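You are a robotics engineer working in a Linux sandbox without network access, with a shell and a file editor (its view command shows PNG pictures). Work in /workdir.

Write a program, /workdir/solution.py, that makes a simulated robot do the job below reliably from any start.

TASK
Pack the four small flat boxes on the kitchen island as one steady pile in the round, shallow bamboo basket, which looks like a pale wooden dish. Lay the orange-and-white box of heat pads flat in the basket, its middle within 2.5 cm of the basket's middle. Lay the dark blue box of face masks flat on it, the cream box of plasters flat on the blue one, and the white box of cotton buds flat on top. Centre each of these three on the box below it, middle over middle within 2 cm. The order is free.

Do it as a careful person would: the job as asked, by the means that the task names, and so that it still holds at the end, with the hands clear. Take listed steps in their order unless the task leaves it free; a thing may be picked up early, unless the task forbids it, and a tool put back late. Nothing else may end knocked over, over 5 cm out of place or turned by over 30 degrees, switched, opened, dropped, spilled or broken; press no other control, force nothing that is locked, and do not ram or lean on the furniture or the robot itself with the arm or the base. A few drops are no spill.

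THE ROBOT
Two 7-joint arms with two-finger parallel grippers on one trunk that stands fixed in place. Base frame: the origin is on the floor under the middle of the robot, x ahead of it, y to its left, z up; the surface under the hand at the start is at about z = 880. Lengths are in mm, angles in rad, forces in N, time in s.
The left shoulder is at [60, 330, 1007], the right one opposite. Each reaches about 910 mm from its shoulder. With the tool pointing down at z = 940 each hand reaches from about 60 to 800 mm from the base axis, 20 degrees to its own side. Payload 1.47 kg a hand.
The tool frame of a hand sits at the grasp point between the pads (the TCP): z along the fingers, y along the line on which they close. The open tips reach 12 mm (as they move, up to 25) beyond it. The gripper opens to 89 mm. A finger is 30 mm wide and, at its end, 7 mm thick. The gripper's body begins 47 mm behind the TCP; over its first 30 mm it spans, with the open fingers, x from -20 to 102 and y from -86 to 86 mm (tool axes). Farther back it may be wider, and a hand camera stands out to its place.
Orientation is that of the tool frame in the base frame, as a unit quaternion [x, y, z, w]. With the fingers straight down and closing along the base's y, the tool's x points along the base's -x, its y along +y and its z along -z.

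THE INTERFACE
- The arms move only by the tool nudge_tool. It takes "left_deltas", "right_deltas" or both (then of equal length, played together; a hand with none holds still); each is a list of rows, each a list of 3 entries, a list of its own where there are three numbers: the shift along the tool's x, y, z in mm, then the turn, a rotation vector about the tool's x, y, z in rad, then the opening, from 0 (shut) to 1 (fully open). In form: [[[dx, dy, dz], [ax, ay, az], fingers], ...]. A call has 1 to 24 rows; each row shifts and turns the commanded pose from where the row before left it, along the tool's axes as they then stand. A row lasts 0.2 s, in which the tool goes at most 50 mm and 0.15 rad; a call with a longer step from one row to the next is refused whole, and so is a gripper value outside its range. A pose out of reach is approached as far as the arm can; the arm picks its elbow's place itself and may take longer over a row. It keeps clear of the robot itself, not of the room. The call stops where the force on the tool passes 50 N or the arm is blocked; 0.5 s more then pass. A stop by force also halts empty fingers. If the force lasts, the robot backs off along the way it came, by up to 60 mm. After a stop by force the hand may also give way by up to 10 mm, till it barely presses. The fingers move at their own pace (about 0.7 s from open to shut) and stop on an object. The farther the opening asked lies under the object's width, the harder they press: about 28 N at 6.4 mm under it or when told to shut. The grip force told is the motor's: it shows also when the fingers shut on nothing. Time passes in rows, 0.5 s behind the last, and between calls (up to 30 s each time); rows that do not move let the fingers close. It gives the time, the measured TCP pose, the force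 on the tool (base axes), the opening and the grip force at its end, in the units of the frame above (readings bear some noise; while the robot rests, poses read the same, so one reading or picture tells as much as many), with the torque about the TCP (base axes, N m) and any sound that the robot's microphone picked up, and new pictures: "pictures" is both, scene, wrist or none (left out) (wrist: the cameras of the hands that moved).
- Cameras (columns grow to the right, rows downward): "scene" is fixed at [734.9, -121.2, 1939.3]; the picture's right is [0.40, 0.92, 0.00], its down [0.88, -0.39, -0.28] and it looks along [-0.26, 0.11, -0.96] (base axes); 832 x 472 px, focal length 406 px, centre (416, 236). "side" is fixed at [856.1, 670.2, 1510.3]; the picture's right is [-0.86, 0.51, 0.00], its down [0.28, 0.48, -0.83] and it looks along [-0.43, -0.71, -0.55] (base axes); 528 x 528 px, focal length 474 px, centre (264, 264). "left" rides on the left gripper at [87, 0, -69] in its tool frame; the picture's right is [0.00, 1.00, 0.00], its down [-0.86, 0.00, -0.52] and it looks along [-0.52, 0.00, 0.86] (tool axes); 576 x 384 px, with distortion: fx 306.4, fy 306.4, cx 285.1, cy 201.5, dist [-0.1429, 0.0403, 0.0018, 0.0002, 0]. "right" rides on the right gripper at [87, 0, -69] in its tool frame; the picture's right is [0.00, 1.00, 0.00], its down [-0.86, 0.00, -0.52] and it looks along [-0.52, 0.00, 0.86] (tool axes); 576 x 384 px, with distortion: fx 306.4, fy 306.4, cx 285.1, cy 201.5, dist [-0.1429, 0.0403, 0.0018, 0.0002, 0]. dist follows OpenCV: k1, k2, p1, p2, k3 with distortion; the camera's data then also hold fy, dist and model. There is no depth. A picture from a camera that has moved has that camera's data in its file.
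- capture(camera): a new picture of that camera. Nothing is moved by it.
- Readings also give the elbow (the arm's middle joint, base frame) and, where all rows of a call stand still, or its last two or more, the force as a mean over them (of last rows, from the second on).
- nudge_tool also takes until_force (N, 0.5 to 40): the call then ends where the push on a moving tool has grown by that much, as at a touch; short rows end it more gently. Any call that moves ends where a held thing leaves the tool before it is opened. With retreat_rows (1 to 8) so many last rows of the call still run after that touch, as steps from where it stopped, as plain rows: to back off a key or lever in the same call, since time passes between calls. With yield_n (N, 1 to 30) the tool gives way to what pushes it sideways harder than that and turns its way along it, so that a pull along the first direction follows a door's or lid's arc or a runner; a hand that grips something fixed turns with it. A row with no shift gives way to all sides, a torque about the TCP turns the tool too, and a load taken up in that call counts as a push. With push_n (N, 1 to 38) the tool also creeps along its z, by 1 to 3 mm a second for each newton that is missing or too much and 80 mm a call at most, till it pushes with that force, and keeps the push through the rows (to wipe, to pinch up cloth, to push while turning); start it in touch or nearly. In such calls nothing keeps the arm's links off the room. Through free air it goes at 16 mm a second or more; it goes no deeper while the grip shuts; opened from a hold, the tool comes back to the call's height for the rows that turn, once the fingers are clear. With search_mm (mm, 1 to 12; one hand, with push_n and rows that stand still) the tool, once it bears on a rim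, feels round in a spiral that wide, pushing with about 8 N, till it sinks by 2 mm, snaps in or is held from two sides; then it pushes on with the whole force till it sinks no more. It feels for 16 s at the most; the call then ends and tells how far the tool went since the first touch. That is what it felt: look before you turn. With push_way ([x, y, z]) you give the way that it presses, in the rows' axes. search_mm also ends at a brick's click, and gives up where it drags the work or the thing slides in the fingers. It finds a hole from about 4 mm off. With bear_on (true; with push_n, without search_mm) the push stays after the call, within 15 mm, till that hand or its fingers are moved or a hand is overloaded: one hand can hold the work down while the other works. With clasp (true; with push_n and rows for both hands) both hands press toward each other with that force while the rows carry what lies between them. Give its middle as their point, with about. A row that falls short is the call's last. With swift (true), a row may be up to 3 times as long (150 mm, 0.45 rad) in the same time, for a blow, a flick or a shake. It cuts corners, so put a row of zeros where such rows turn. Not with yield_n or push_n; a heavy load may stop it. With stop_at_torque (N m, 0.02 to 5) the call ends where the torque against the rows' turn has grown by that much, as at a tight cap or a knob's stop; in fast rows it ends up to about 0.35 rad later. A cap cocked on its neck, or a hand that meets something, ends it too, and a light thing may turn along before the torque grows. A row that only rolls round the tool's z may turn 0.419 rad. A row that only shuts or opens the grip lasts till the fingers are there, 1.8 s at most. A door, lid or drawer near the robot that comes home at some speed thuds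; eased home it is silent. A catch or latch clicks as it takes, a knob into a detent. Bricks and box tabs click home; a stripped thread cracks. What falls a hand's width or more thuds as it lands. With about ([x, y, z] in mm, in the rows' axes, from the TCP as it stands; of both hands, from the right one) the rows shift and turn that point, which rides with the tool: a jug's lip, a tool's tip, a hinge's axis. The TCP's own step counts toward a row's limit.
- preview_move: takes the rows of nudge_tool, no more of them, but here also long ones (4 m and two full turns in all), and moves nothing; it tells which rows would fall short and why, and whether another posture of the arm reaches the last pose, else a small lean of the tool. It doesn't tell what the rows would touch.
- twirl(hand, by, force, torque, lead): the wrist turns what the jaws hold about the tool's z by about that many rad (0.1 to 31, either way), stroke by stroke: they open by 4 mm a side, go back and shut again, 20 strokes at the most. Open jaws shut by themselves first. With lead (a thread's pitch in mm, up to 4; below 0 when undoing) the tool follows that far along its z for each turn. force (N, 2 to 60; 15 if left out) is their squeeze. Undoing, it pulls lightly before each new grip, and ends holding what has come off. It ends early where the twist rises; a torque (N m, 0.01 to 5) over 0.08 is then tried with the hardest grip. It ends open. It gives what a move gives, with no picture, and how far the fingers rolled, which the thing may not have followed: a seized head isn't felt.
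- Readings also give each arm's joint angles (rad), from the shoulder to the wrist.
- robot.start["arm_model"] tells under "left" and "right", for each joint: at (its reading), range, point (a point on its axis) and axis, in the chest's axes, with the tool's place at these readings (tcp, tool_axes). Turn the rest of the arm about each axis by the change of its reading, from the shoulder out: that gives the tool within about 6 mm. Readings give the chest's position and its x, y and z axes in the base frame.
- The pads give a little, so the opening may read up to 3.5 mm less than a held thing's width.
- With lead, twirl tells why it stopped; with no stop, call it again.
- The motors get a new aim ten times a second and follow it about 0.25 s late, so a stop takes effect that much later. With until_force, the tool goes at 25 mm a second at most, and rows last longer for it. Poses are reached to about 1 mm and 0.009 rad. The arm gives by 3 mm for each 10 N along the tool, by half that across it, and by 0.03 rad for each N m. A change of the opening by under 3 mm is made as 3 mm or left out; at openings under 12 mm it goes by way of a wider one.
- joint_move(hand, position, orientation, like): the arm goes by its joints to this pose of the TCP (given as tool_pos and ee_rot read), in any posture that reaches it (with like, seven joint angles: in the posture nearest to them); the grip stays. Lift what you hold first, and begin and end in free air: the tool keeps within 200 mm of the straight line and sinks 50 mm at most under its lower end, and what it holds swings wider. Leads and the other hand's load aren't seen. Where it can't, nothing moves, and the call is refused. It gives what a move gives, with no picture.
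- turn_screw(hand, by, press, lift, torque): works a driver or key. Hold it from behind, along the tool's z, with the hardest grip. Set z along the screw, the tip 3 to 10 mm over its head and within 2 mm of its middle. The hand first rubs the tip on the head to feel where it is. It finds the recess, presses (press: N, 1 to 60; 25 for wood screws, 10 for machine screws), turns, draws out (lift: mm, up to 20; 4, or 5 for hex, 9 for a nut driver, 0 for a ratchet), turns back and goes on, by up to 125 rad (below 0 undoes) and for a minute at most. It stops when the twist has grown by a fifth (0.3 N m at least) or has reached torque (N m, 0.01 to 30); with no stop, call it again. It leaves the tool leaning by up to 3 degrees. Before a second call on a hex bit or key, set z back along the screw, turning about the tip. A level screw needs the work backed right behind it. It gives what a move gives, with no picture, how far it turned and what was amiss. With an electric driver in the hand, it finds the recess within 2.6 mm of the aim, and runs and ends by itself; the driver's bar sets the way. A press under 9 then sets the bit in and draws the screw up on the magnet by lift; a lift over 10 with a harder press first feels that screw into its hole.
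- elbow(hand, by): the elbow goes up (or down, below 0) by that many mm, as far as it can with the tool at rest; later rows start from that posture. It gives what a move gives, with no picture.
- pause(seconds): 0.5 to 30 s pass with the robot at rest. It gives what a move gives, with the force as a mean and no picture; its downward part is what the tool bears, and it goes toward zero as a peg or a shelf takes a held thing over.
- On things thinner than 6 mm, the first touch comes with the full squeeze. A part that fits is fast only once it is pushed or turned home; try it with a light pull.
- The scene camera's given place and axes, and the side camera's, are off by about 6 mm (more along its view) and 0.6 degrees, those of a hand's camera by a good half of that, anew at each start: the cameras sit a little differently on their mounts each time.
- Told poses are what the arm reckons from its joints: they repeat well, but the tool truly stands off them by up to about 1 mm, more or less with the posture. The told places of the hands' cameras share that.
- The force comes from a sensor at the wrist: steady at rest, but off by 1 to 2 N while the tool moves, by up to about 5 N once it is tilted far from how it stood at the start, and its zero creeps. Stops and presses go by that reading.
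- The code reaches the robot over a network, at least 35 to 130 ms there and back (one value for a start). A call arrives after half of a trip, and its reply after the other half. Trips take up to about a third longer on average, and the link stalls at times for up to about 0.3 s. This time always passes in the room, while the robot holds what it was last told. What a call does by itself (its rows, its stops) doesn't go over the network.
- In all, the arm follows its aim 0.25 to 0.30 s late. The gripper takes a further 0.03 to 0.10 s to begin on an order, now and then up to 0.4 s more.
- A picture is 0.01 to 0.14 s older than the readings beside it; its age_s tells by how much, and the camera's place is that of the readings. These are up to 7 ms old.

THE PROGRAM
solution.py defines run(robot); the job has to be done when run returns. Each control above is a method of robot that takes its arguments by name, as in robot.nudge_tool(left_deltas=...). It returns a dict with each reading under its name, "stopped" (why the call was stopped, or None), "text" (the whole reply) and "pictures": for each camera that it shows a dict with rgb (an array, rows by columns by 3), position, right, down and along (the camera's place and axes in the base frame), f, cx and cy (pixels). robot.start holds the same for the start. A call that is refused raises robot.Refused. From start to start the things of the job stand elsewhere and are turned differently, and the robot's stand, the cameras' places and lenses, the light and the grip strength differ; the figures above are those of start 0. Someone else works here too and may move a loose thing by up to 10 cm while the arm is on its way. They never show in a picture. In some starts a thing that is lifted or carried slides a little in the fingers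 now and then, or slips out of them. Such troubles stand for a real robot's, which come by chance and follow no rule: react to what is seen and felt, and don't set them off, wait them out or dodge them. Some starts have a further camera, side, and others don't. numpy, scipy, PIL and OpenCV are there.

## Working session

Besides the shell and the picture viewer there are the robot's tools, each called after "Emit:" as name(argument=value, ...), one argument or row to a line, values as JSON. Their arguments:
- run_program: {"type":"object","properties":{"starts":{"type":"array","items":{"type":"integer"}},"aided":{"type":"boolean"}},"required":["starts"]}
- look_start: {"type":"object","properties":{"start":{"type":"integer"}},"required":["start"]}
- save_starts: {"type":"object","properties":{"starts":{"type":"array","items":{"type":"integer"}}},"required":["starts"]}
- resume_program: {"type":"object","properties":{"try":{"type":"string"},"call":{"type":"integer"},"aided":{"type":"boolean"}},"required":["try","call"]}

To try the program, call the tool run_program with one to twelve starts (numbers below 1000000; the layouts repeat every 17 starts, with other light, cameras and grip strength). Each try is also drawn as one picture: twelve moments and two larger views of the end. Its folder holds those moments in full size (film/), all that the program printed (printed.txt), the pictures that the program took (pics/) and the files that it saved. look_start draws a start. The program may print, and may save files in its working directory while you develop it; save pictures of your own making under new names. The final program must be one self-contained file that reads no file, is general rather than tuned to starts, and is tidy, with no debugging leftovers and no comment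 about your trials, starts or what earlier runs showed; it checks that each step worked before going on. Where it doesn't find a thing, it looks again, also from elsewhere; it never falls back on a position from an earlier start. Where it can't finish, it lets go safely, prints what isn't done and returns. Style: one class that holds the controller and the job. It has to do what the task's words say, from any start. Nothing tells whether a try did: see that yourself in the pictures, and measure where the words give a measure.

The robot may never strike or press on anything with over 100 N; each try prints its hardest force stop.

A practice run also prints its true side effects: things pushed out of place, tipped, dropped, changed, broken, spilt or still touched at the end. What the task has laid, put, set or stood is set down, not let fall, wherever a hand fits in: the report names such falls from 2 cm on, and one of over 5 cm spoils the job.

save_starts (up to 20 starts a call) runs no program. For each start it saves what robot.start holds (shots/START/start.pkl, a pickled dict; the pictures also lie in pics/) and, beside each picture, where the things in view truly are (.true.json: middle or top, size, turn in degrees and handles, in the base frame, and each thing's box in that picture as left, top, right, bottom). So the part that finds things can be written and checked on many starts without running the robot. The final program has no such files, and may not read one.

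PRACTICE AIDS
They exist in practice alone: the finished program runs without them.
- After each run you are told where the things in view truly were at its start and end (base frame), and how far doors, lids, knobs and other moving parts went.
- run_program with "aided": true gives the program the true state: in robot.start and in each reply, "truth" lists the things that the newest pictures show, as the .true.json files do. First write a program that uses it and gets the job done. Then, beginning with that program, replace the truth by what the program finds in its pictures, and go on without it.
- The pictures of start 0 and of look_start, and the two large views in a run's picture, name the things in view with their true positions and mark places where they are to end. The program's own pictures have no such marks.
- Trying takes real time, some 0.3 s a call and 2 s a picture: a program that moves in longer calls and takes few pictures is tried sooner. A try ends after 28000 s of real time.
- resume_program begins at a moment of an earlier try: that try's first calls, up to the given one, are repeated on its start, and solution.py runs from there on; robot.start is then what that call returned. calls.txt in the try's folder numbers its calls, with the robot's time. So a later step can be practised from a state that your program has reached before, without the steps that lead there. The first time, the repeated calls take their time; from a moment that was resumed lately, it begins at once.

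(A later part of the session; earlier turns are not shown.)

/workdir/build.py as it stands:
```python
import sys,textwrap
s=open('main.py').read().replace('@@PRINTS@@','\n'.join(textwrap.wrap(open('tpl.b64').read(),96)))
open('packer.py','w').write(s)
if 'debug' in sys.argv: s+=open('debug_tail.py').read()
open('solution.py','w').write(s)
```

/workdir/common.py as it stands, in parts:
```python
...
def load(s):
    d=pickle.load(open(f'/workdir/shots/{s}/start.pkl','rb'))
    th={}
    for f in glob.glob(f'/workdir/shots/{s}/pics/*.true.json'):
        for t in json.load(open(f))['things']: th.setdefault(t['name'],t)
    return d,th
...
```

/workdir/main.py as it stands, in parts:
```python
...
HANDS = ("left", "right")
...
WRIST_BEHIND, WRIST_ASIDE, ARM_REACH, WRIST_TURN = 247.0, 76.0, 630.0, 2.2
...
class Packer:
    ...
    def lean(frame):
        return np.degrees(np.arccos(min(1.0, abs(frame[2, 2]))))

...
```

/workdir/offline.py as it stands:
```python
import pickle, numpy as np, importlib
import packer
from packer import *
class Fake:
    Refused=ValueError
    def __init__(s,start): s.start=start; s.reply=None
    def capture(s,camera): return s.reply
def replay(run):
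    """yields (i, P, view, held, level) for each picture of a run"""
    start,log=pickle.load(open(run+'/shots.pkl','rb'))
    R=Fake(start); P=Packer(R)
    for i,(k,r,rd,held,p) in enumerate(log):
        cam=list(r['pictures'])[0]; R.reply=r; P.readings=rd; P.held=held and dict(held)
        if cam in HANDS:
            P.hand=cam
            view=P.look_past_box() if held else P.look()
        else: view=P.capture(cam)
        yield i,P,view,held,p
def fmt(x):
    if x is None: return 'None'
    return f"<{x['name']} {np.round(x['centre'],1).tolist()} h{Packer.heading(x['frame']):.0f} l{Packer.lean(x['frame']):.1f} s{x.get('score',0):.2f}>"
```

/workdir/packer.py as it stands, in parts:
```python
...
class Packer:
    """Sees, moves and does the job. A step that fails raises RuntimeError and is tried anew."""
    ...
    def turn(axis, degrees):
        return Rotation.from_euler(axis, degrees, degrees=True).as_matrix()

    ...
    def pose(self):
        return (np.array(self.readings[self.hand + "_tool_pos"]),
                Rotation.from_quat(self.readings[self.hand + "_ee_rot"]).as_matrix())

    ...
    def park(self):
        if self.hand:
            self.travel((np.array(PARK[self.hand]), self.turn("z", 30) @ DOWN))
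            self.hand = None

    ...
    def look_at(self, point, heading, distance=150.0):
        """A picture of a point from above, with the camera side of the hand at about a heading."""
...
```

Emit:
run_program(
  starts=[16,21,27,28,29,30],
)

```text
start 16: the program ran to its end; ended at 127 s after 79 calls; force stops 0; side effects: none; picture: runs/011_start16/film.png
truly, at the start (base frame, mm): heat pads box middle [258.0, 81.0, 894.0], turned 135.0 degrees; fruit basket top [452.0, -15.0, 885.0], turned 50.0 degrees; face masks box middle [354.0, 305.0, 894.0], turned 135.0 degrees; plasters box middle [631.0, -80.0, 894.0], turned 135.0 degrees; cotton buds box middle [676.0, -199.0, 894.0], turned 135.0 degrees; bamboo basket middle [452.0, -15.0, 904.0], turned 50.0 degrees; mandarin peel middle [495.0, 325.0, 884.0], turned 135.0 degrees; carrot top middle [548.0, 272.0, 894.0], turned 175.0 degrees; cabbage core middle [600.0, 220.0, 896.0], turned -145.0 degrees; utensil top drawer middle [410.0, 71.0, 748.0], slid to 0.0 (shut 0.0, open 276.0); wooden pestle middle [672.0, 219.0, 891.0], turned 143.0 degrees
truly, at the end (base frame, mm): heat pads box middle [453.0, -16.0, 899.0], turned 135.0 degrees; fruit basket top [452.0, -15.0, 885.0], turned 50.0 degrees; face masks box middle [454.0, -14.0, 927.0], turned 135.0 degrees; plasters box middle [457.0, -10.0, 955.0], turned 134.0 degrees; cotton buds box middle [460.0, -9.0, 983.0], turned 134.0 degrees; mandarin peel middle [495.0, 325.0, 884.0], turned 135.0 degrees; carrot top middle [548.0, 272.0, 894.0], turned 175.0 degrees; sesame pot middle [636.0, 516.0, 908.0], turned 135.0 degrees
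truly, parts that move: utensil top drawer slides from 0 (shut) to 276 (open) mm: 0 at the start, 0 to 0 on the way, 0 at the end; vacuum keeper lid turns from 0 (shut) to 100 (open) degrees: -0 at the start, -0 to -0 on the way, -0 at the end; vacuum pump slides from 0 (shut) to 34 (open) mm: -0 at the start, -0 to -0 on the way, -0 at the end; release valve button slides from 0 (shut) to 3 (open) mm: -0 at the start, -0 to -0 on the way, -0 at the end
Done: the four boxes are piled in the basket.

start 21: the program ran to its end; ended at 137 s after 83 calls; force stops 0; side effects: none; picture: runs/011_start21/film.png
truly, at the start (base frame, mm): heat pads box middle [341.0, 79.0, 894.0], turned 135.0 degrees; fruit basket top [538.0, -101.0, 885.0], turned -66.0 degrees; face masks box middle [441.0, 151.0, 894.0], turned 135.0 degrees; plasters box middle [793.0, -157.0, 894.0], turned 135.0 degrees; cotton buds box middle [677.0, -331.0, 894.0], turned 135.0 degrees; bamboo basket middle [538.0, -101.0, 904.0], turned -66.0 degrees; mandarin peel middle [565.0, 255.0, 884.0], turned 135.0 degrees; carrot top middle [619.0, 202.0, 894.0], turned 175.0 degrees; cabbage core middle [671.0, 149.0, 896.0], turned -145.0 degrees; utensil top drawer middle [481.0, 0.0, 748.0], slid to 0.0 (shut 0.0, open 276.0)
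truly, at the end (base frame, mm): heat pads box middle [538.0, -100.0, 899.0], turned 135.0 degrees; fruit basket top [538.0, -101.0, 885.0], turned -66.0 degrees; face masks box middle [541.0, -99.0, 927.0], turned 135.0 degrees; plasters box middle [542.0, -96.0, 955.0], turned 135.0 degrees; cotton buds box middle [544.0, -94.0, 983.0], turned 135.0 degrees; mandarin peel middle [565.0, 255.0, 884.0], turned 135.0 degrees
truly, parts that move: utensil top drawer slides from 0 (shut) to 276 (open) mm: 0 at the start, 0 to 0 on the way, 0 at the end; seasoning top drawer slides from 0 (shut) to 276 (open) mm: 0 at the start, 0 to 0 on the way, 0 at the end; vacuum keeper lid turns from 0 (shut) to 100 (open) degrees: -0 at the start, -0 to -0 on the way, -0 at the end; seasoning middle drawer slides from 0 (shut) to 276 (open) mm: 0 at the start, 0 to 0 on the way, 0 at the end
Done: the four boxes are piled in the basket.

start 27: the program ran to its end; ended at 128 s after 78 calls; force stops 0; side effects: none; picture: runs/011_start27/film.png
truly, at the start (base frame, mm): heat pads box middle [426.0, 206.0, 894.0], turned 135.0 degrees; fruit basket top [587.0, 6.0, 885.0], turned -141.0 degrees; face masks box middle [463.0, 342.0, 894.0], turned 135.0 degrees; plasters box middle [717.0, -242.0, 894.0], turned 135.0 degrees; cotton buds box middle [700.0, -141.0, 894.0], turned 135.0 degrees; bamboo basket middle [587.0, 6.0, 904.0], turned -141.0 degrees; mandarin peel middle [565.0, 325.0, 884.0], turned 135.0 degrees; carrot top middle [619.0, 272.0, 894.0], turned 175.0 degrees; cabbage core middle [671.0, 220.0, 896.0], turned -145.0 degrees
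truly, at the end (base frame, mm): heat pads box middle [588.0, 8.0, 899.0], turned 135.0 degrees; fruit basket top [587.0, 6.0, 885.0], turned -141.0 degrees; face masks box middle [588.0, 10.0, 927.0], turned 135.0 degrees; plasters box middle [588.0, 11.0, 955.0], turned 134.0 degrees; cotton buds box middle [589.0, 14.0, 983.0], turned 134.0 degrees; mandarin peel middle [565.0, 325.0, 884.0], turned 135.0 degrees; carrot top middle [619.0, 272.0, 894.0], turned 175.0 degrees
truly, parts that move: utensil top drawer slides from 0 (shut) to 276 (open) mm: 0 at the start, 0 to 0 on the way, 0 at the end; utensil second drawer slides from 0 (shut) to 276 (open) mm: 0 at the start, 0 to 0 on the way, 0 at the end; seasoning top drawer slides from 0 (shut) to 276 (open) mm: 0 at the start, 0 to 0 on the way, 0 at the end; release valve button slides from 0 (shut) to 3 (open) mm: -0 at the start, -0 to -0 on the way, -0 at the end; vacuum keeper lid turns from 0 (shut) to 100 (open) degrees: -0 at the start, -0 to -0 on the way, -0 at the end; vacuum pump slides from 0 (shut) to 34 (open) mm: -0 at the start, -0 to -0 on the way, -0 at the end
Done: the four boxes are piled in the basket.

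start 28: the program ran to its end; ended at 127 s after 96 calls; force stops 0; side effects: none; picture: runs/011_start28/film.png
truly, at the start (base frame, mm): heat pads box middle [265.0, 151.0, 894.0], turned 135.0 degrees; fruit basket top [569.0, 40.0, 885.0], turned -44.0 degrees; face masks box middle [412.0, 155.0, 894.0], turned 135.0 degrees; plasters box middle [694.0, -67.0, 894.0], turned 135.0 degrees; cotton buds box middle [815.0, -249.0, 894.0], turned 135.0 degrees; bamboo basket middle [569.0, 40.0, 904.0], turned -44.0 degrees; mandarin peel middle [565.0, 325.0, 884.0], turned 135.0 degrees; carrot top middle [619.0, 272.0, 894.0], turned 175.0 degrees; cabbage core middle [671.0, 220.0, 896.0], turned -145.0 degrees
truly, at the end (base frame, mm): heat pads box middle [570.0, 39.0, 899.0], turned 135.0 degrees; fruit basket top [569.0, 40.0, 885.0], turned -44.0 degrees; face masks box middle [572.0, 40.0, 927.0], turned 135.0 degrees; plasters box middle [708.0, -82.0, 894.0], turned 135.0 degrees; cotton buds box middle [815.0, -249.0, 894.0], turned 135.0 degrees; bamboo basket middle [569.0, 40.0, 904.0], turned -44.0 degrees; radish grating dish middle [778.0, 92.0, 892.0], turned 135.0 degrees; pickling cucumber middle [903.0, 46.0, 903.0], turned 127.0 degrees; pickling cucumber middle [935.0, 14.0, 903.0], turned 135.0 degrees; wooden board middle [909.0, 39.0, 886.0], turned 135.0 degrees; seasoning top drawer middle [791.0, -242.0, 729.0], slid to 0.0 (shut 0.0, open 276.0); mandarin peel middle [565.0, 325.0, 884.0], turned 135.0 degrees; mandarin half middle [1020.0, -58.0, 902.0], turned 135.0 degrees; cabbage core middle [671.0, 220.0, 896.0], turned -145.0 degrees; wooden pestle middle [742.0, 219.0, 891.0], turned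 143.0 degrees; small plate middle [1039.0, -78.0, 891.0], turned 135.0 degrees
truly, parts that move: utensil top drawer slides from 0 (shut) to 276 (open) mm: 0 at the start, 0 to 0 on the way, 0 at the end; utensil second drawer slides from 0 (shut) to 276 (open) mm: 0 at the start, 0 to 0 on the way, 0 at the end; seasoning top drawer slides from 0 (shut) to 276 (open) mm: 0 at the start, 0 to 0 on the way, 0 at the end
Trying again: the right hand fell 35 mm short.
Trying again: the right hand fell 567 mm short.
Trying again: the right hand fell 562 mm short.
Trying again: the right hand fell 557 mm short.
Trying again: the right hand fell 551 mm short.
Trying again: the right hand fell 546 mm short.
Trying again: the right hand fell 541 mm short.
Trying again: the right hand fell 536 mm short.
Trying again: the right hand fell 530 mm short.
Trying again: the right hand fell 525 mm short.
Trying again: the right hand fell 521 mm short.
Trying again: the right hand fell 516 mm short.
Trying again: the right hand fell 510 mm short.
Trying again: the right hand fell 505 mm short.
The hand isn't clear: the right hand fell 500 mm short.
Not done: plasters, cotton buds

start 29: the program ran to its end; ended at 126 s after 79 calls; force stops 0; side effects: none; picture: runs/011_start29/film.png
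truly, at the start (base frame, mm): heat pads box middle [289.0, 49.0, 894.0], turned 135.0 degrees; fruit basket top [516.0, -24.0, 885.0], turned 48.0 degrees; face masks box middle [390.0, 158.0, 894.0], turned 135.0 degrees; plasters box middle [841.0, -204.0, 894.0], turned 135.0 degrees; cotton buds box middle [664.0, -165.0, 894.0], turned 135.0 degrees; bamboo basket middle [516.0, -24.0, 904.0], turned 48.0 degrees; carrot top middle [583.0, 237.0, 894.0], turned 175.0 degrees; mandarin peel middle [530.0, 290.0, 884.0], turned 135.0 degrees; cabbage core middle [635.0, 185.0, 896.0], turned -145.0 degrees
truly, at the end (base frame, mm): heat pads box middle [520.0, -25.0, 899.0], turned 135.0 degrees; fruit basket top [516.0, -24.0, 885.0], turned 48.0 degrees; face masks box middle [522.0, -25.0, 927.0], turned 135.0 degrees; plasters box middle [522.0, -25.0, 955.0], turned 134.0 degrees; cotton buds box middle [525.0, -24.0, 983.0], turned 134.0 degrees; mandarin peel middle [530.0, 290.0, 884.0], turned 135.0 degrees; carrot top middle [583.0, 237.0, 894.0], turned 175.0 degrees; sesame pot middle [672.0, 481.0, 908.0], turned 135.0 degrees
truly, parts that move: utensil top drawer slides from 0 (shut) to 276 (open) mm: 0 at the start, 0 to 0 on the way, 0 at the end; vacuum keeper lid turns from 0 (shut) to 100 (open) degrees: -0 at the start, -0 to -0 on the way, -0 at the end; vacuum pump slides from 0 (shut) to 34 (open) mm: -0 at the start, -0 to -0 on the way, -0 at the end; release valve button slides from 0 (shut) to 3 (open) mm: -0 at the start, -0 to -0 on the way, -0 at the end
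Done: the four boxes are piled in the basket.

start 30: the program ran to its end; ended at 130 s after 80 calls; force stops 0; side effects: none; picture: runs/011_start30/film.png
truly, at the start (base frame, mm): heat pads box middle [310.0, 24.0, 894.0], turned 135.0 degrees; fruit basket top [552.0, -25.0, 885.0], turned -46.0 degrees; face masks box middle [418.0, 87.0, 894.0], turned 135.0 degrees; plasters box middle [754.0, -286.0, 894.0], turned 135.0 degrees; cotton buds box middle [668.0, -214.0, 894.0], turned 135.0 degrees; bamboo basket middle [552.0, -25.0, 904.0], turned -46.0 degrees; mandarin peel middle [565.0, 255.0, 884.0], turned 135.0 degrees; carrot top middle [619.0, 202.0, 894.0], turned 175.0 degrees; cabbage core middle [671.0, 149.0, 896.0], turned -145.0 degrees; utensil top drawer middle [481.0, 0.0, 748.0], slid to 0.0 (shut 0.0, open 276.0); wooden pestle middle [742.0, 148.0, 891.0], turned 143.0 degrees
truly, at the end (base frame, mm): heat pads box middle [553.0, -26.0, 899.0], turned 135.0 degrees; fruit basket top [552.0, -25.0, 885.0], turned -46.0 degrees; face masks box middle [553.0, -25.0, 927.0], turned 135.0 degrees; plasters box middle [553.0, -22.0, 955.0], turned 135.0 degrees; cotton buds box middle [555.0, -21.0, 983.0], turned 136.0 degrees; mandarin peel middle [565.0, 255.0, 884.0], turned 135.0 degrees
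truly, parts that move: utensil top drawer slides from 0 (shut) to 276 (open) mm: 0 at the start, 0 to 0 on the way, 0 at the end
Done: the four boxes are piled in the basket.
```

```bash
cd /workdir && python3 events.py 011
```

```text
011_start16 heat(-2.2,9.2,1) face(-2.3,8.6,1) plas(-2.6,14.1,2) cott(-2.1,9.2,2) left 9.8,9.8,9.9,10.4 | 
011_start21 heat(-2.1,8.8,0) face(-1.6,9.5,1) plas(-6.9,12.5,23) cott(-1.0,9.6,1) left 10.0,9.4,10.4,9.6 | MISS:face@29
011_start27 heat(-0.5,7.8,1) face(-0.1,8.1,1) plas(16.0,8.2,0) cott(-2.0,8.9,1) left 10.4,10.1,10.9,10.4 | 
011_start28 heat(15.7,7.9,0) face(-1.6,16.3,1) left 10.0,9.5 | MISS:heat@11 slide:True ERR@55:'the right hand fell 35 mm short') ERR@58:'the right hand fell 567 mm short') ERR@61:'the right hand fell 562 mm short') ERR@64:'the right hand fell 557 mm short') ERR@67:'the right hand fell 551 mm short') ERR@70:'the right hand fell 546 mm short') ERR@73:'the right hand fell 541 mm short') ERR@76:'the right hand fell 536 mm short') ERR@79:'the right hand fell 530 mm short') ERR@82:'th
011_start29 heat(-1.4,9.0,1) face(-2.1,9.1,1) plas(-9.1,13.5,33) cott(-1.6,9.4,0) left 10.0,9.1,7.9,8.9 | 
011_start30 heat(-1.4,15.5,2) face(-1.3,7.5,1) plas(-3.0,10.4,7) cott(-1.1,12.3,1) left 9.2,10.3,9.3,9.0 | 
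```

```bash
cd /workdir && awk '$1>=44 && $1<=58' runs/011_start28/trace.txt | cut -c1-200; sed -n 44,64p runs/011_start28/calls.txt | tr '\n' ';'; python3 - <<'E'
import pickle,numpy as np
start,log=pickle.load(open('runs/011_start28/shots.pkl','rb'))
for k,r,rd,h,p in log[-4:]: print(rd['time_s'],rd['right_tool_pos'],rd['right_joint angles'],rd['right_elbow'])
print(start['arm_model']['right']['range'])
E
```

```text
45 72.3 find_basket (view, [569.0, 38.5, 924.0], (120, 120)) -> [569.0, 38.5, 924.0] 
45 72.3 find_box (view, face masks, [570.6, 38.8, 940.5], (100, 100)) -> <face masks [571.7, 39.7, 927.0] h44 l0.0 s0.97> 
45 72.3 inspect () -> None 
45 72.3 sweep (plasters) -> None 
45 72.3 choose_hand (<plasters [686.4, -66.6, 894.0] h45 l0.0 s0.84>) -> (right, R(h45 l0), R(h0 l3)) 
48 79.9 find_box (view, plasters, [686.4, -66.6, 908.0], (130, 130)) -> <plasters [694.7, -66.8, 894.0] h45 l0.0 s0.92> 
48 79.9 choose_hand (<plasters [694.7, -66.8, 894.0] h45 l0.0 s0.92>) -> (right, R(h45 l0), R(h0 l3)) 
50 82.9 find_box (view, plasters, [694.7, -66.8, 908.0], (20, 20)) -> <plasters [693.8, -67.7, 894.0] h45 l0.0 s0.87> 
51 86.4 feel (([699.5, -62.1, 926.4], R(h45 l3)), 3, 11) -> 6.7 [-0.6, -0.2, 1.5] stopped in row 12 
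53 90.6 slide_clear (<plasters [694.7, -66.8, 894.0] h45 l0.0 s0.92>, R(h45 l0), R(h0 l3)) -> True 
53 90.6 choose_hand (<plasters [710.1, -82.5, 894.0] h45 l0.0 s0.92>) -> (right, R(h45 l0), R(h0 l6)) 
55 93.6 pick (plasters) RAISED RuntimeError('the right hand fell 35 mm short')
58 96.1 recover () RAISED RuntimeError('the right hand fell 567 mm short')
44 72.3 s nudge_tool;45 72.4 s capture;46 76.2 s nudge_tool;47 79.9 s nudge_tool;48 80.0 s capture;49 82.9 s nudge_tool;50 83.0 s capture;51 86.4 s nudge_tool;52 88.6 s nudge_tool;53 90.6 s nudge_tool;54 92.8 s nudge_tool;55 93.6 s nudge_tool;56 94.5 s nudge_tool;57 95.3 s nudge_tool;58 96.1 s nudge_tool;59 96.9 s nudge_tool;60 97.7 s nudge_tool;61 98.5 s nudge_tool;62 99.4 s nudge_tool;63 100.2 s nudge_tool;64 101.0 s nudge_tool;64.9 [300.1, -480.2, 1150.5] [0.138, -0.689, -0.405, 2.039, -0.258, 1.747, -0.75] [-85.1, -370.9, 1264.1]
72.3 [299.9, -480.3, 1150.5] [0.138, -0.689, -0.405, 2.039, -0.258, 1.747, -0.75] [-85.1, -370.9, 1264.1]
79.9 [664.4, -88.7, 1055.1] [0.412, 0.476, -0.091, 1.206, 0.138, 1.276, -0.475] [228.0, -262.1, 1243.1]
82.9 [699.7, -62.3, 962.2] [0.426, 0.873, -0.087, 0.78, 0.089, 1.443, -0.417] [296.9, -227.0, 1155.0]
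[[-3.05433, 3.05433], [-2.02458, 2.05949], [-3.05433, 3.05433], [-0.05236, 3.15905], [-3.05433, 3.05433], [-1.65806, 3.10669], [-3.05433, 3.05433]]
```

View /workdir/runs/011_start28/film.png

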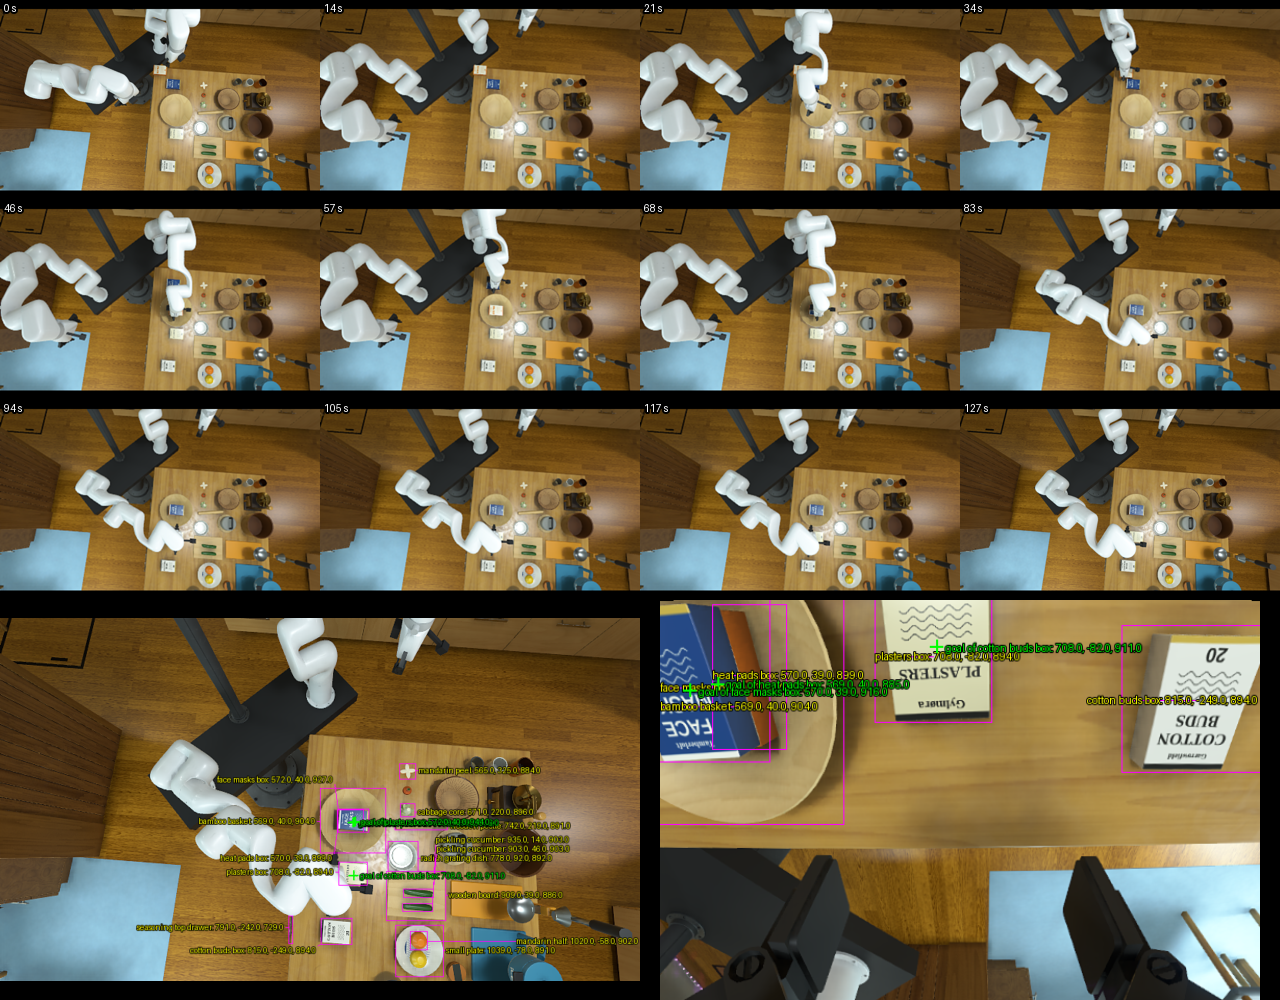

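```bash
cd /workdir && python3 build.py && cat packer.py > solution.py && cat >> solution.py <<'E'


def run(robot):
    import pickle
    st = dict(robot.start)
    st['arm_model'] = {h: {'point': [[60, 330 * s, 0]]} for h, s in (('left', 1), ('right', -1))} if 'arm_model' not in st else st['arm_model']
    class Spy:
        Refused = robot.Refused
        start = st
        def __getattr__(s, k):
            def call(**kw):
                r = getattr(robot, k)(**kw)
                if k != 'capture':
                    print(k, len(kw.get('right_deltas', [])), r.get('stopped'), r.get('right_tool_pos'), r.get('right_joint angles'))
                    print('    ', [l for l in r['text'].splitlines() if not l.startswith(('left_', 'right_', 'chest', 'time'))])
                return r
            return call
    P = Packer(Spy()); P.hand = 'right'; P.basket = np.array([569, 38.5, 924.])
    P.boxes = {'face masks': dict(name='face masks', centre=np.array([571.7, 39.7, 927.]), frame=P.turn('z', 45))}
    print(P.pose()[0], st['right_joint angles'], P.shoulder)
    try: P.look_at(np.array([710.1, -82.5, 908]), 45)
    except RuntimeError as e: print(e)
    try: P.park()
    except RuntimeError as e: print(e)
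E
```

```text
(no output)
```

Emit:
resume_program(
  try="011_start28",
  call=53,
  aided=true,
)

```text
start 28: the program ran to its end; ended at 97 s after 3 calls; force stops 0; side effects: none; picture: runs/012_start28/film.png
truly, at the start (base frame, mm): heat pads box middle [265.0, 151.0, 894.0], turned 135.0 degrees; fruit basket top [569.0, 40.0, 885.0], turned -44.0 degrees; face masks box middle [412.0, 155.0, 894.0], turned 135.0 degrees; plasters box middle [694.0, -67.0, 894.0], turned 135.0 degrees; cotton buds box middle [815.0, -249.0, 894.0], turned 135.0 degrees; bamboo basket middle [569.0, 40.0, 904.0], turned -44.0 degrees; mandarin peel middle [565.0, 325.0, 884.0], turned 135.0 degrees; carrot top middle [619.0, 272.0, 894.0], turned 175.0 degrees; cabbage core middle [671.0, 220.0, 896.0], turned -145.0 degrees
truly, at the end (base frame, mm): heat pads box middle [570.0, 39.0, 899.0], turned 135.0 degrees; fruit basket top [569.0, 40.0, 885.0], turned -44.0 degrees; face masks box middle [572.0, 40.0, 927.0], turned 135.0 degrees; plasters box middle [708.0, -82.0, 894.0], turned 135.0 degrees; cotton buds box middle [815.0, -249.0, 894.0], turned 135.0 degrees; mandarin peel middle [565.0, 325.0, 884.0], turned 135.0 degrees; carrot top middle [619.0, 272.0, 894.0], turned 175.0 degrees
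truly, parts that move: utensil top drawer slides from 0 (shut) to 276 (open) mm: 0 at the start, 0 to 0 on the way, 0 at the end; utensil second drawer slides from 0 (shut) to 276 (open) mm: 0 at the start, 0 to 0 on the way, 0 at the end; seasoning top drawer slides from 0 (shut) to 276 (open) mm: 0 at the start, 0 to 0 on the way, 0 at the end
[714.8 -78.  961. ] [0.386, 0.969, -0.079, 0.611, 0.087, 1.517, -0.44] {'left': array([  60. ,  330. , 1007.3]), 'right': array([  60. , -330. , 1007.3])}
nudge_tool 4 None [687.6, -105.3, 1056.2] [0.473, 0.562, -0.26, 1.087, 0.244, 1.325, -0.555]
     ["right joints allow a turn about the tool's z of: [3.84, -2.618]"]
nudge_tool 15 None [301.8, -480.7, 1149.8] [0.239, -0.714, -0.457, 2.033, -0.297, 1.761, -0.7]
     ["right joints allow a turn about the tool's z of: [5.585, -3.491]"]
```

Emit:
resume_program(
  try="011_start28",
  call=54,
  aided=true,
)

```text
start 28: the program ran to its end; ended at 96 s after 4 calls; force stops 0; side effects: none; picture: runs/013_start28/film.png
truly, at the start (base frame, mm): heat pads box middle [265.0, 151.0, 894.0], turned 135.0 degrees; fruit basket top [569.0, 40.0, 885.0], turned -44.0 degrees; face masks box middle [412.0, 155.0, 894.0], turned 135.0 degrees; plasters box middle [694.0, -67.0, 894.0], turned 135.0 degrees; cotton buds box middle [815.0, -249.0, 894.0], turned 135.0 degrees; bamboo basket middle [569.0, 40.0, 904.0], turned -44.0 degrees; mandarin peel middle [565.0, 325.0, 884.0], turned 135.0 degrees; carrot top middle [619.0, 272.0, 894.0], turned 175.0 degrees; cabbage core middle [671.0, 220.0, 896.0], turned -145.0 degrees
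truly, at the end (base frame, mm): heat pads box middle [570.0, 39.0, 899.0], turned 135.0 degrees; fruit basket top [569.0, 40.0, 885.0], turned -44.0 degrees; face masks box middle [572.0, 40.0, 927.0], turned 135.0 degrees; plasters box middle [708.0, -82.0, 894.0], turned 135.0 degrees; cotton buds box middle [815.0, -249.0, 894.0], turned 135.0 degrees; bamboo basket middle [569.0, 40.0, 904.0], turned -44.0 degrees; radish grating dish middle [778.0, 92.0, 892.0], turned 135.0 degrees; pickling cucumber middle [903.0, 46.0, 903.0], turned 127.0 degrees; wooden board middle [909.0, 39.0, 886.0], turned 135.0 degrees; pickling cucumber middle [935.0, 14.0, 903.0], turned 135.0 degrees; cabbage core middle [671.0, 220.0, 896.0], turned -145.0 degrees; seasoning top drawer middle [791.0, -242.0, 729.0], slid to 0.0 (shut 0.0, open 276.0); mandarin half middle [1020.0, -58.0, 902.0], turned 135.0 degrees; wooden pestle middle [742.0, 219.0, 891.0], turned 143.0 degrees; small plate middle [1039.0, -78.0, 891.0], turned 135.0 degrees; yuzu half middle [1059.0, -98.0, 902.0], turned 135.0 degrees
truly, parts that move: seasoning top drawer slides from 0 (shut) to 276 (open) mm: 0 at the start, 0 to 0 on the way, 0 at the end; utensil top drawer slides from 0 (shut) to 276 (open) mm: 0 at the start, 0 to 0 on the way, 0 at the end
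[ 702.1  -91.8 1021.1] [0.321, 1.236, -0.162, -0.061, 0.223, 1.848, -0.426] {'left': array([  60. ,  330. , 1007.3]), 'right': array([  60. , -330. , 1007.3])}
nudge_tool 2 None [701.3, -92.5, 1024.9] [0.321, 1.222, -0.162, -0.047, 0.223, 1.85, -0.428]
     ['right hand out of reach, approached as far as the arm can: row 1 (row 1: joint 4 at its end (1 is at the shoulder); short by 35.0 mm and 0.07 rad)', "right joints allow a turn about the tool's z of: [3.491, -2.618]"]
nudge_tool 2 None [701.3, -92.5, 1028.2] [0.319, 1.223, -0.157, -0.058, 0.225, 1.852, -0.435]
     ['right hand out of reach, approached as far as the arm can: row 1 (row 1: joint 4 at its end (1 is at the shoulder); short by 32.0 mm and 0.07 rad)', "right joints allow a turn about the tool's z of: [3.491, -2.618]"]
the right hand fell 32 mm short
nudge_tool 16 None [699.9, -95.1, 1029.2] [0.314, 1.23, -0.157, -0.077, 0.227, 1.862, -0.436]
     ['right hand out of reach, approached as far as the arm can: row 1 (row 1: joint 4 at its end (1 is at the shoulder); short by 35.0 mm and 0.017 rad)', "right joints allow a turn about the tool's z of: [3.491, -2.618]"]
nudge_tool 16 None [698.6, -96.7, 1030.2] [0.316, 1.222, -0.161, -0.066, 0.223, 1.868, -0.429]
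     ['right hand out of reach, approached as far as the arm can: row 1 (row 1: joint 4 at its end (1 is at the shoulder); short by 35.0 mm and 0.017 rad)', "right joints allow a turn about the tool's z of: [3.491, -2.618]"]
the right hand fell 566 mm short
```

```bash
cd /workdir && cat > t_reach.py <<'E'
from offline import *
import glob
np.set_printoptions(precision=2,suppress=True,linewidth=200)
start,log=pickle.load(open('runs/011_start28/shots.pkl','rb'))
M=start['arm_model']['right']
def fk(M,q):
    pts=np.array(M['point'],float); ax=np.array(M['axis'],float); tcp=np.array(M['tcp'],float); T=np.array(M['tool_axes'],float)
    for i in range(7):
        R=Rotation.from_rotvec(ax[i]*(q[i]-M['at'][i])).as_matrix(); c=pts[i].copy()
        pts[i+1:]=(pts[i+1:]-c)@R.T+c; ax[i+1:]=ax[i+1:]@R.T; tcp=R@(tcp-c)+c; T=T@R.T
    return pts,ax,tcp,T
pts,ax,tcp,T=fk(M,np.zeros(7)); print(pts-pts[0],tcp-pts[0]); print(ax)
for j4 in (-.05,.2,.35,.45,.5,.6,.7,.8,.9,1.,1.2):
    p=fk(M,[0,0,0,j4,0,0,0])[0]; w=p[5]-p[1]; a=fk(M,[0,0,0,j4,0,0,0])[1][5]; print(j4,round(np.linalg.norm(w-(w@a)*a),1),end='; ')
print()
P=Packer(Fake(start)); rows=[]
for run in glob.glob('runs/01[01]*')+glob.glob('runs/00[89]*'):
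    st,log=pickle.load(open(run+'/shots.pkl','rb')); P=Packer(Fake(st))
    for k,r,rd,h,p in log:
        cam=list(r['pictures'])[0]
        if cam in HANDS:
            P.hand=cam; P.readings=rd; pos,R=P.pose(); axis=R[:,2]; w=pos-WRIST_BEHIND*axis-P.shoulder[cam]
            s=np.hypot(w@axis,np.linalg.norm(np.cross(w,axis))-WRIST_ASIDE)
            rows.append((s,rd[cam+'_joint angles'][3],P.lean(R),*pos))
rows=np.array(rows); rows=rows[np.argsort(rows[:,1])]; print(rows[:12]); print(rows[12:120:12])
E
python3 t_reach.py
```

```text
[[   0.      0.      0.  ]
 [   0.      0.      0.  ]
 [  -0.05    0.    293.03]
 [  52.47   -0.    293.05]
 [ -25.06    0.    635.5 ]
 [ -25.06    0.    635.5 ]
 [-101.19    0.03  732.49]] [-101.25    0.12  882.29]
[[ 0.  0.  1.]
 [ 0.  1.  0.]
 [-0. -0.  1.]
 [ 0.  1. -0.]
 [-0.  0.  1.]
 [ 0.  1. -0.]
 [-0.  0.  1.]]
-0.05 632.6; 0.2 645.6; 0.35 648.6; 0.45 648.6; 0.5 648.0; 0.6 645.6; 0.7 641.6; 0.8 636.0; 0.9 628.8; 1.0 620.0; 1.2 597.9; 
[[ 637.2     0.78    2.98  699.7   -62.3   962.2 ]
 [ 635.8     0.81    3.24  699.4   -63.2   962.4 ]
 [ 630.36    0.82   43.82  466.9  -124.   1104.5 ]
 [ 631.09    0.82   32.97  841.3  -205.6   961.  ]
 [ 632.48    0.83   32.89  843.1  -203.5   961.8 ]
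 [ 632.54    0.84   17.84  769.9   -89.7   961.1 ]
 [ 629.97    0.85   11.58  512.1   -98.4  1075.5 ]
 [ 630.07    0.85   41.78  861.2  -154.2   962.2 ]
 [ 631.77    0.85    5.75  754.5  -345.3   957.7 ]
 [ 631.44    0.86   18.02  771.    -91.2   960.  ]
 [ 630.81    0.86    5.96  754.5  -287.8   957.9 ]
 [ 631.05    0.86    5.86  753.9  -285.5   959.5 ]]
[[ 630.94    0.86   23.92  814.5  -248.    961.7 ]
 [ 629.76    0.89    5.92  748.9  -225.8   958.2 ]
 [ 625.71    0.92   17.91  789.7  -272.3   961.  ]
 [ 623.89    0.95    8.86  754.9  -235.6   958.9 ]
 [ 621.21    0.98   11.99  721.9  -365.9  1055.  ]
 [ 617.82    1.     24.17  810.1  -196.1   905.6 ]
 [ 615.72    1.03   12.03  773.   -275.3   904.7 ]
 [ 614.19    1.05   21.2   792.2  -157.9   905.5 ]
 [ 611.78    1.07   16.01  726.8  -196.1  1052.4 ]]
```

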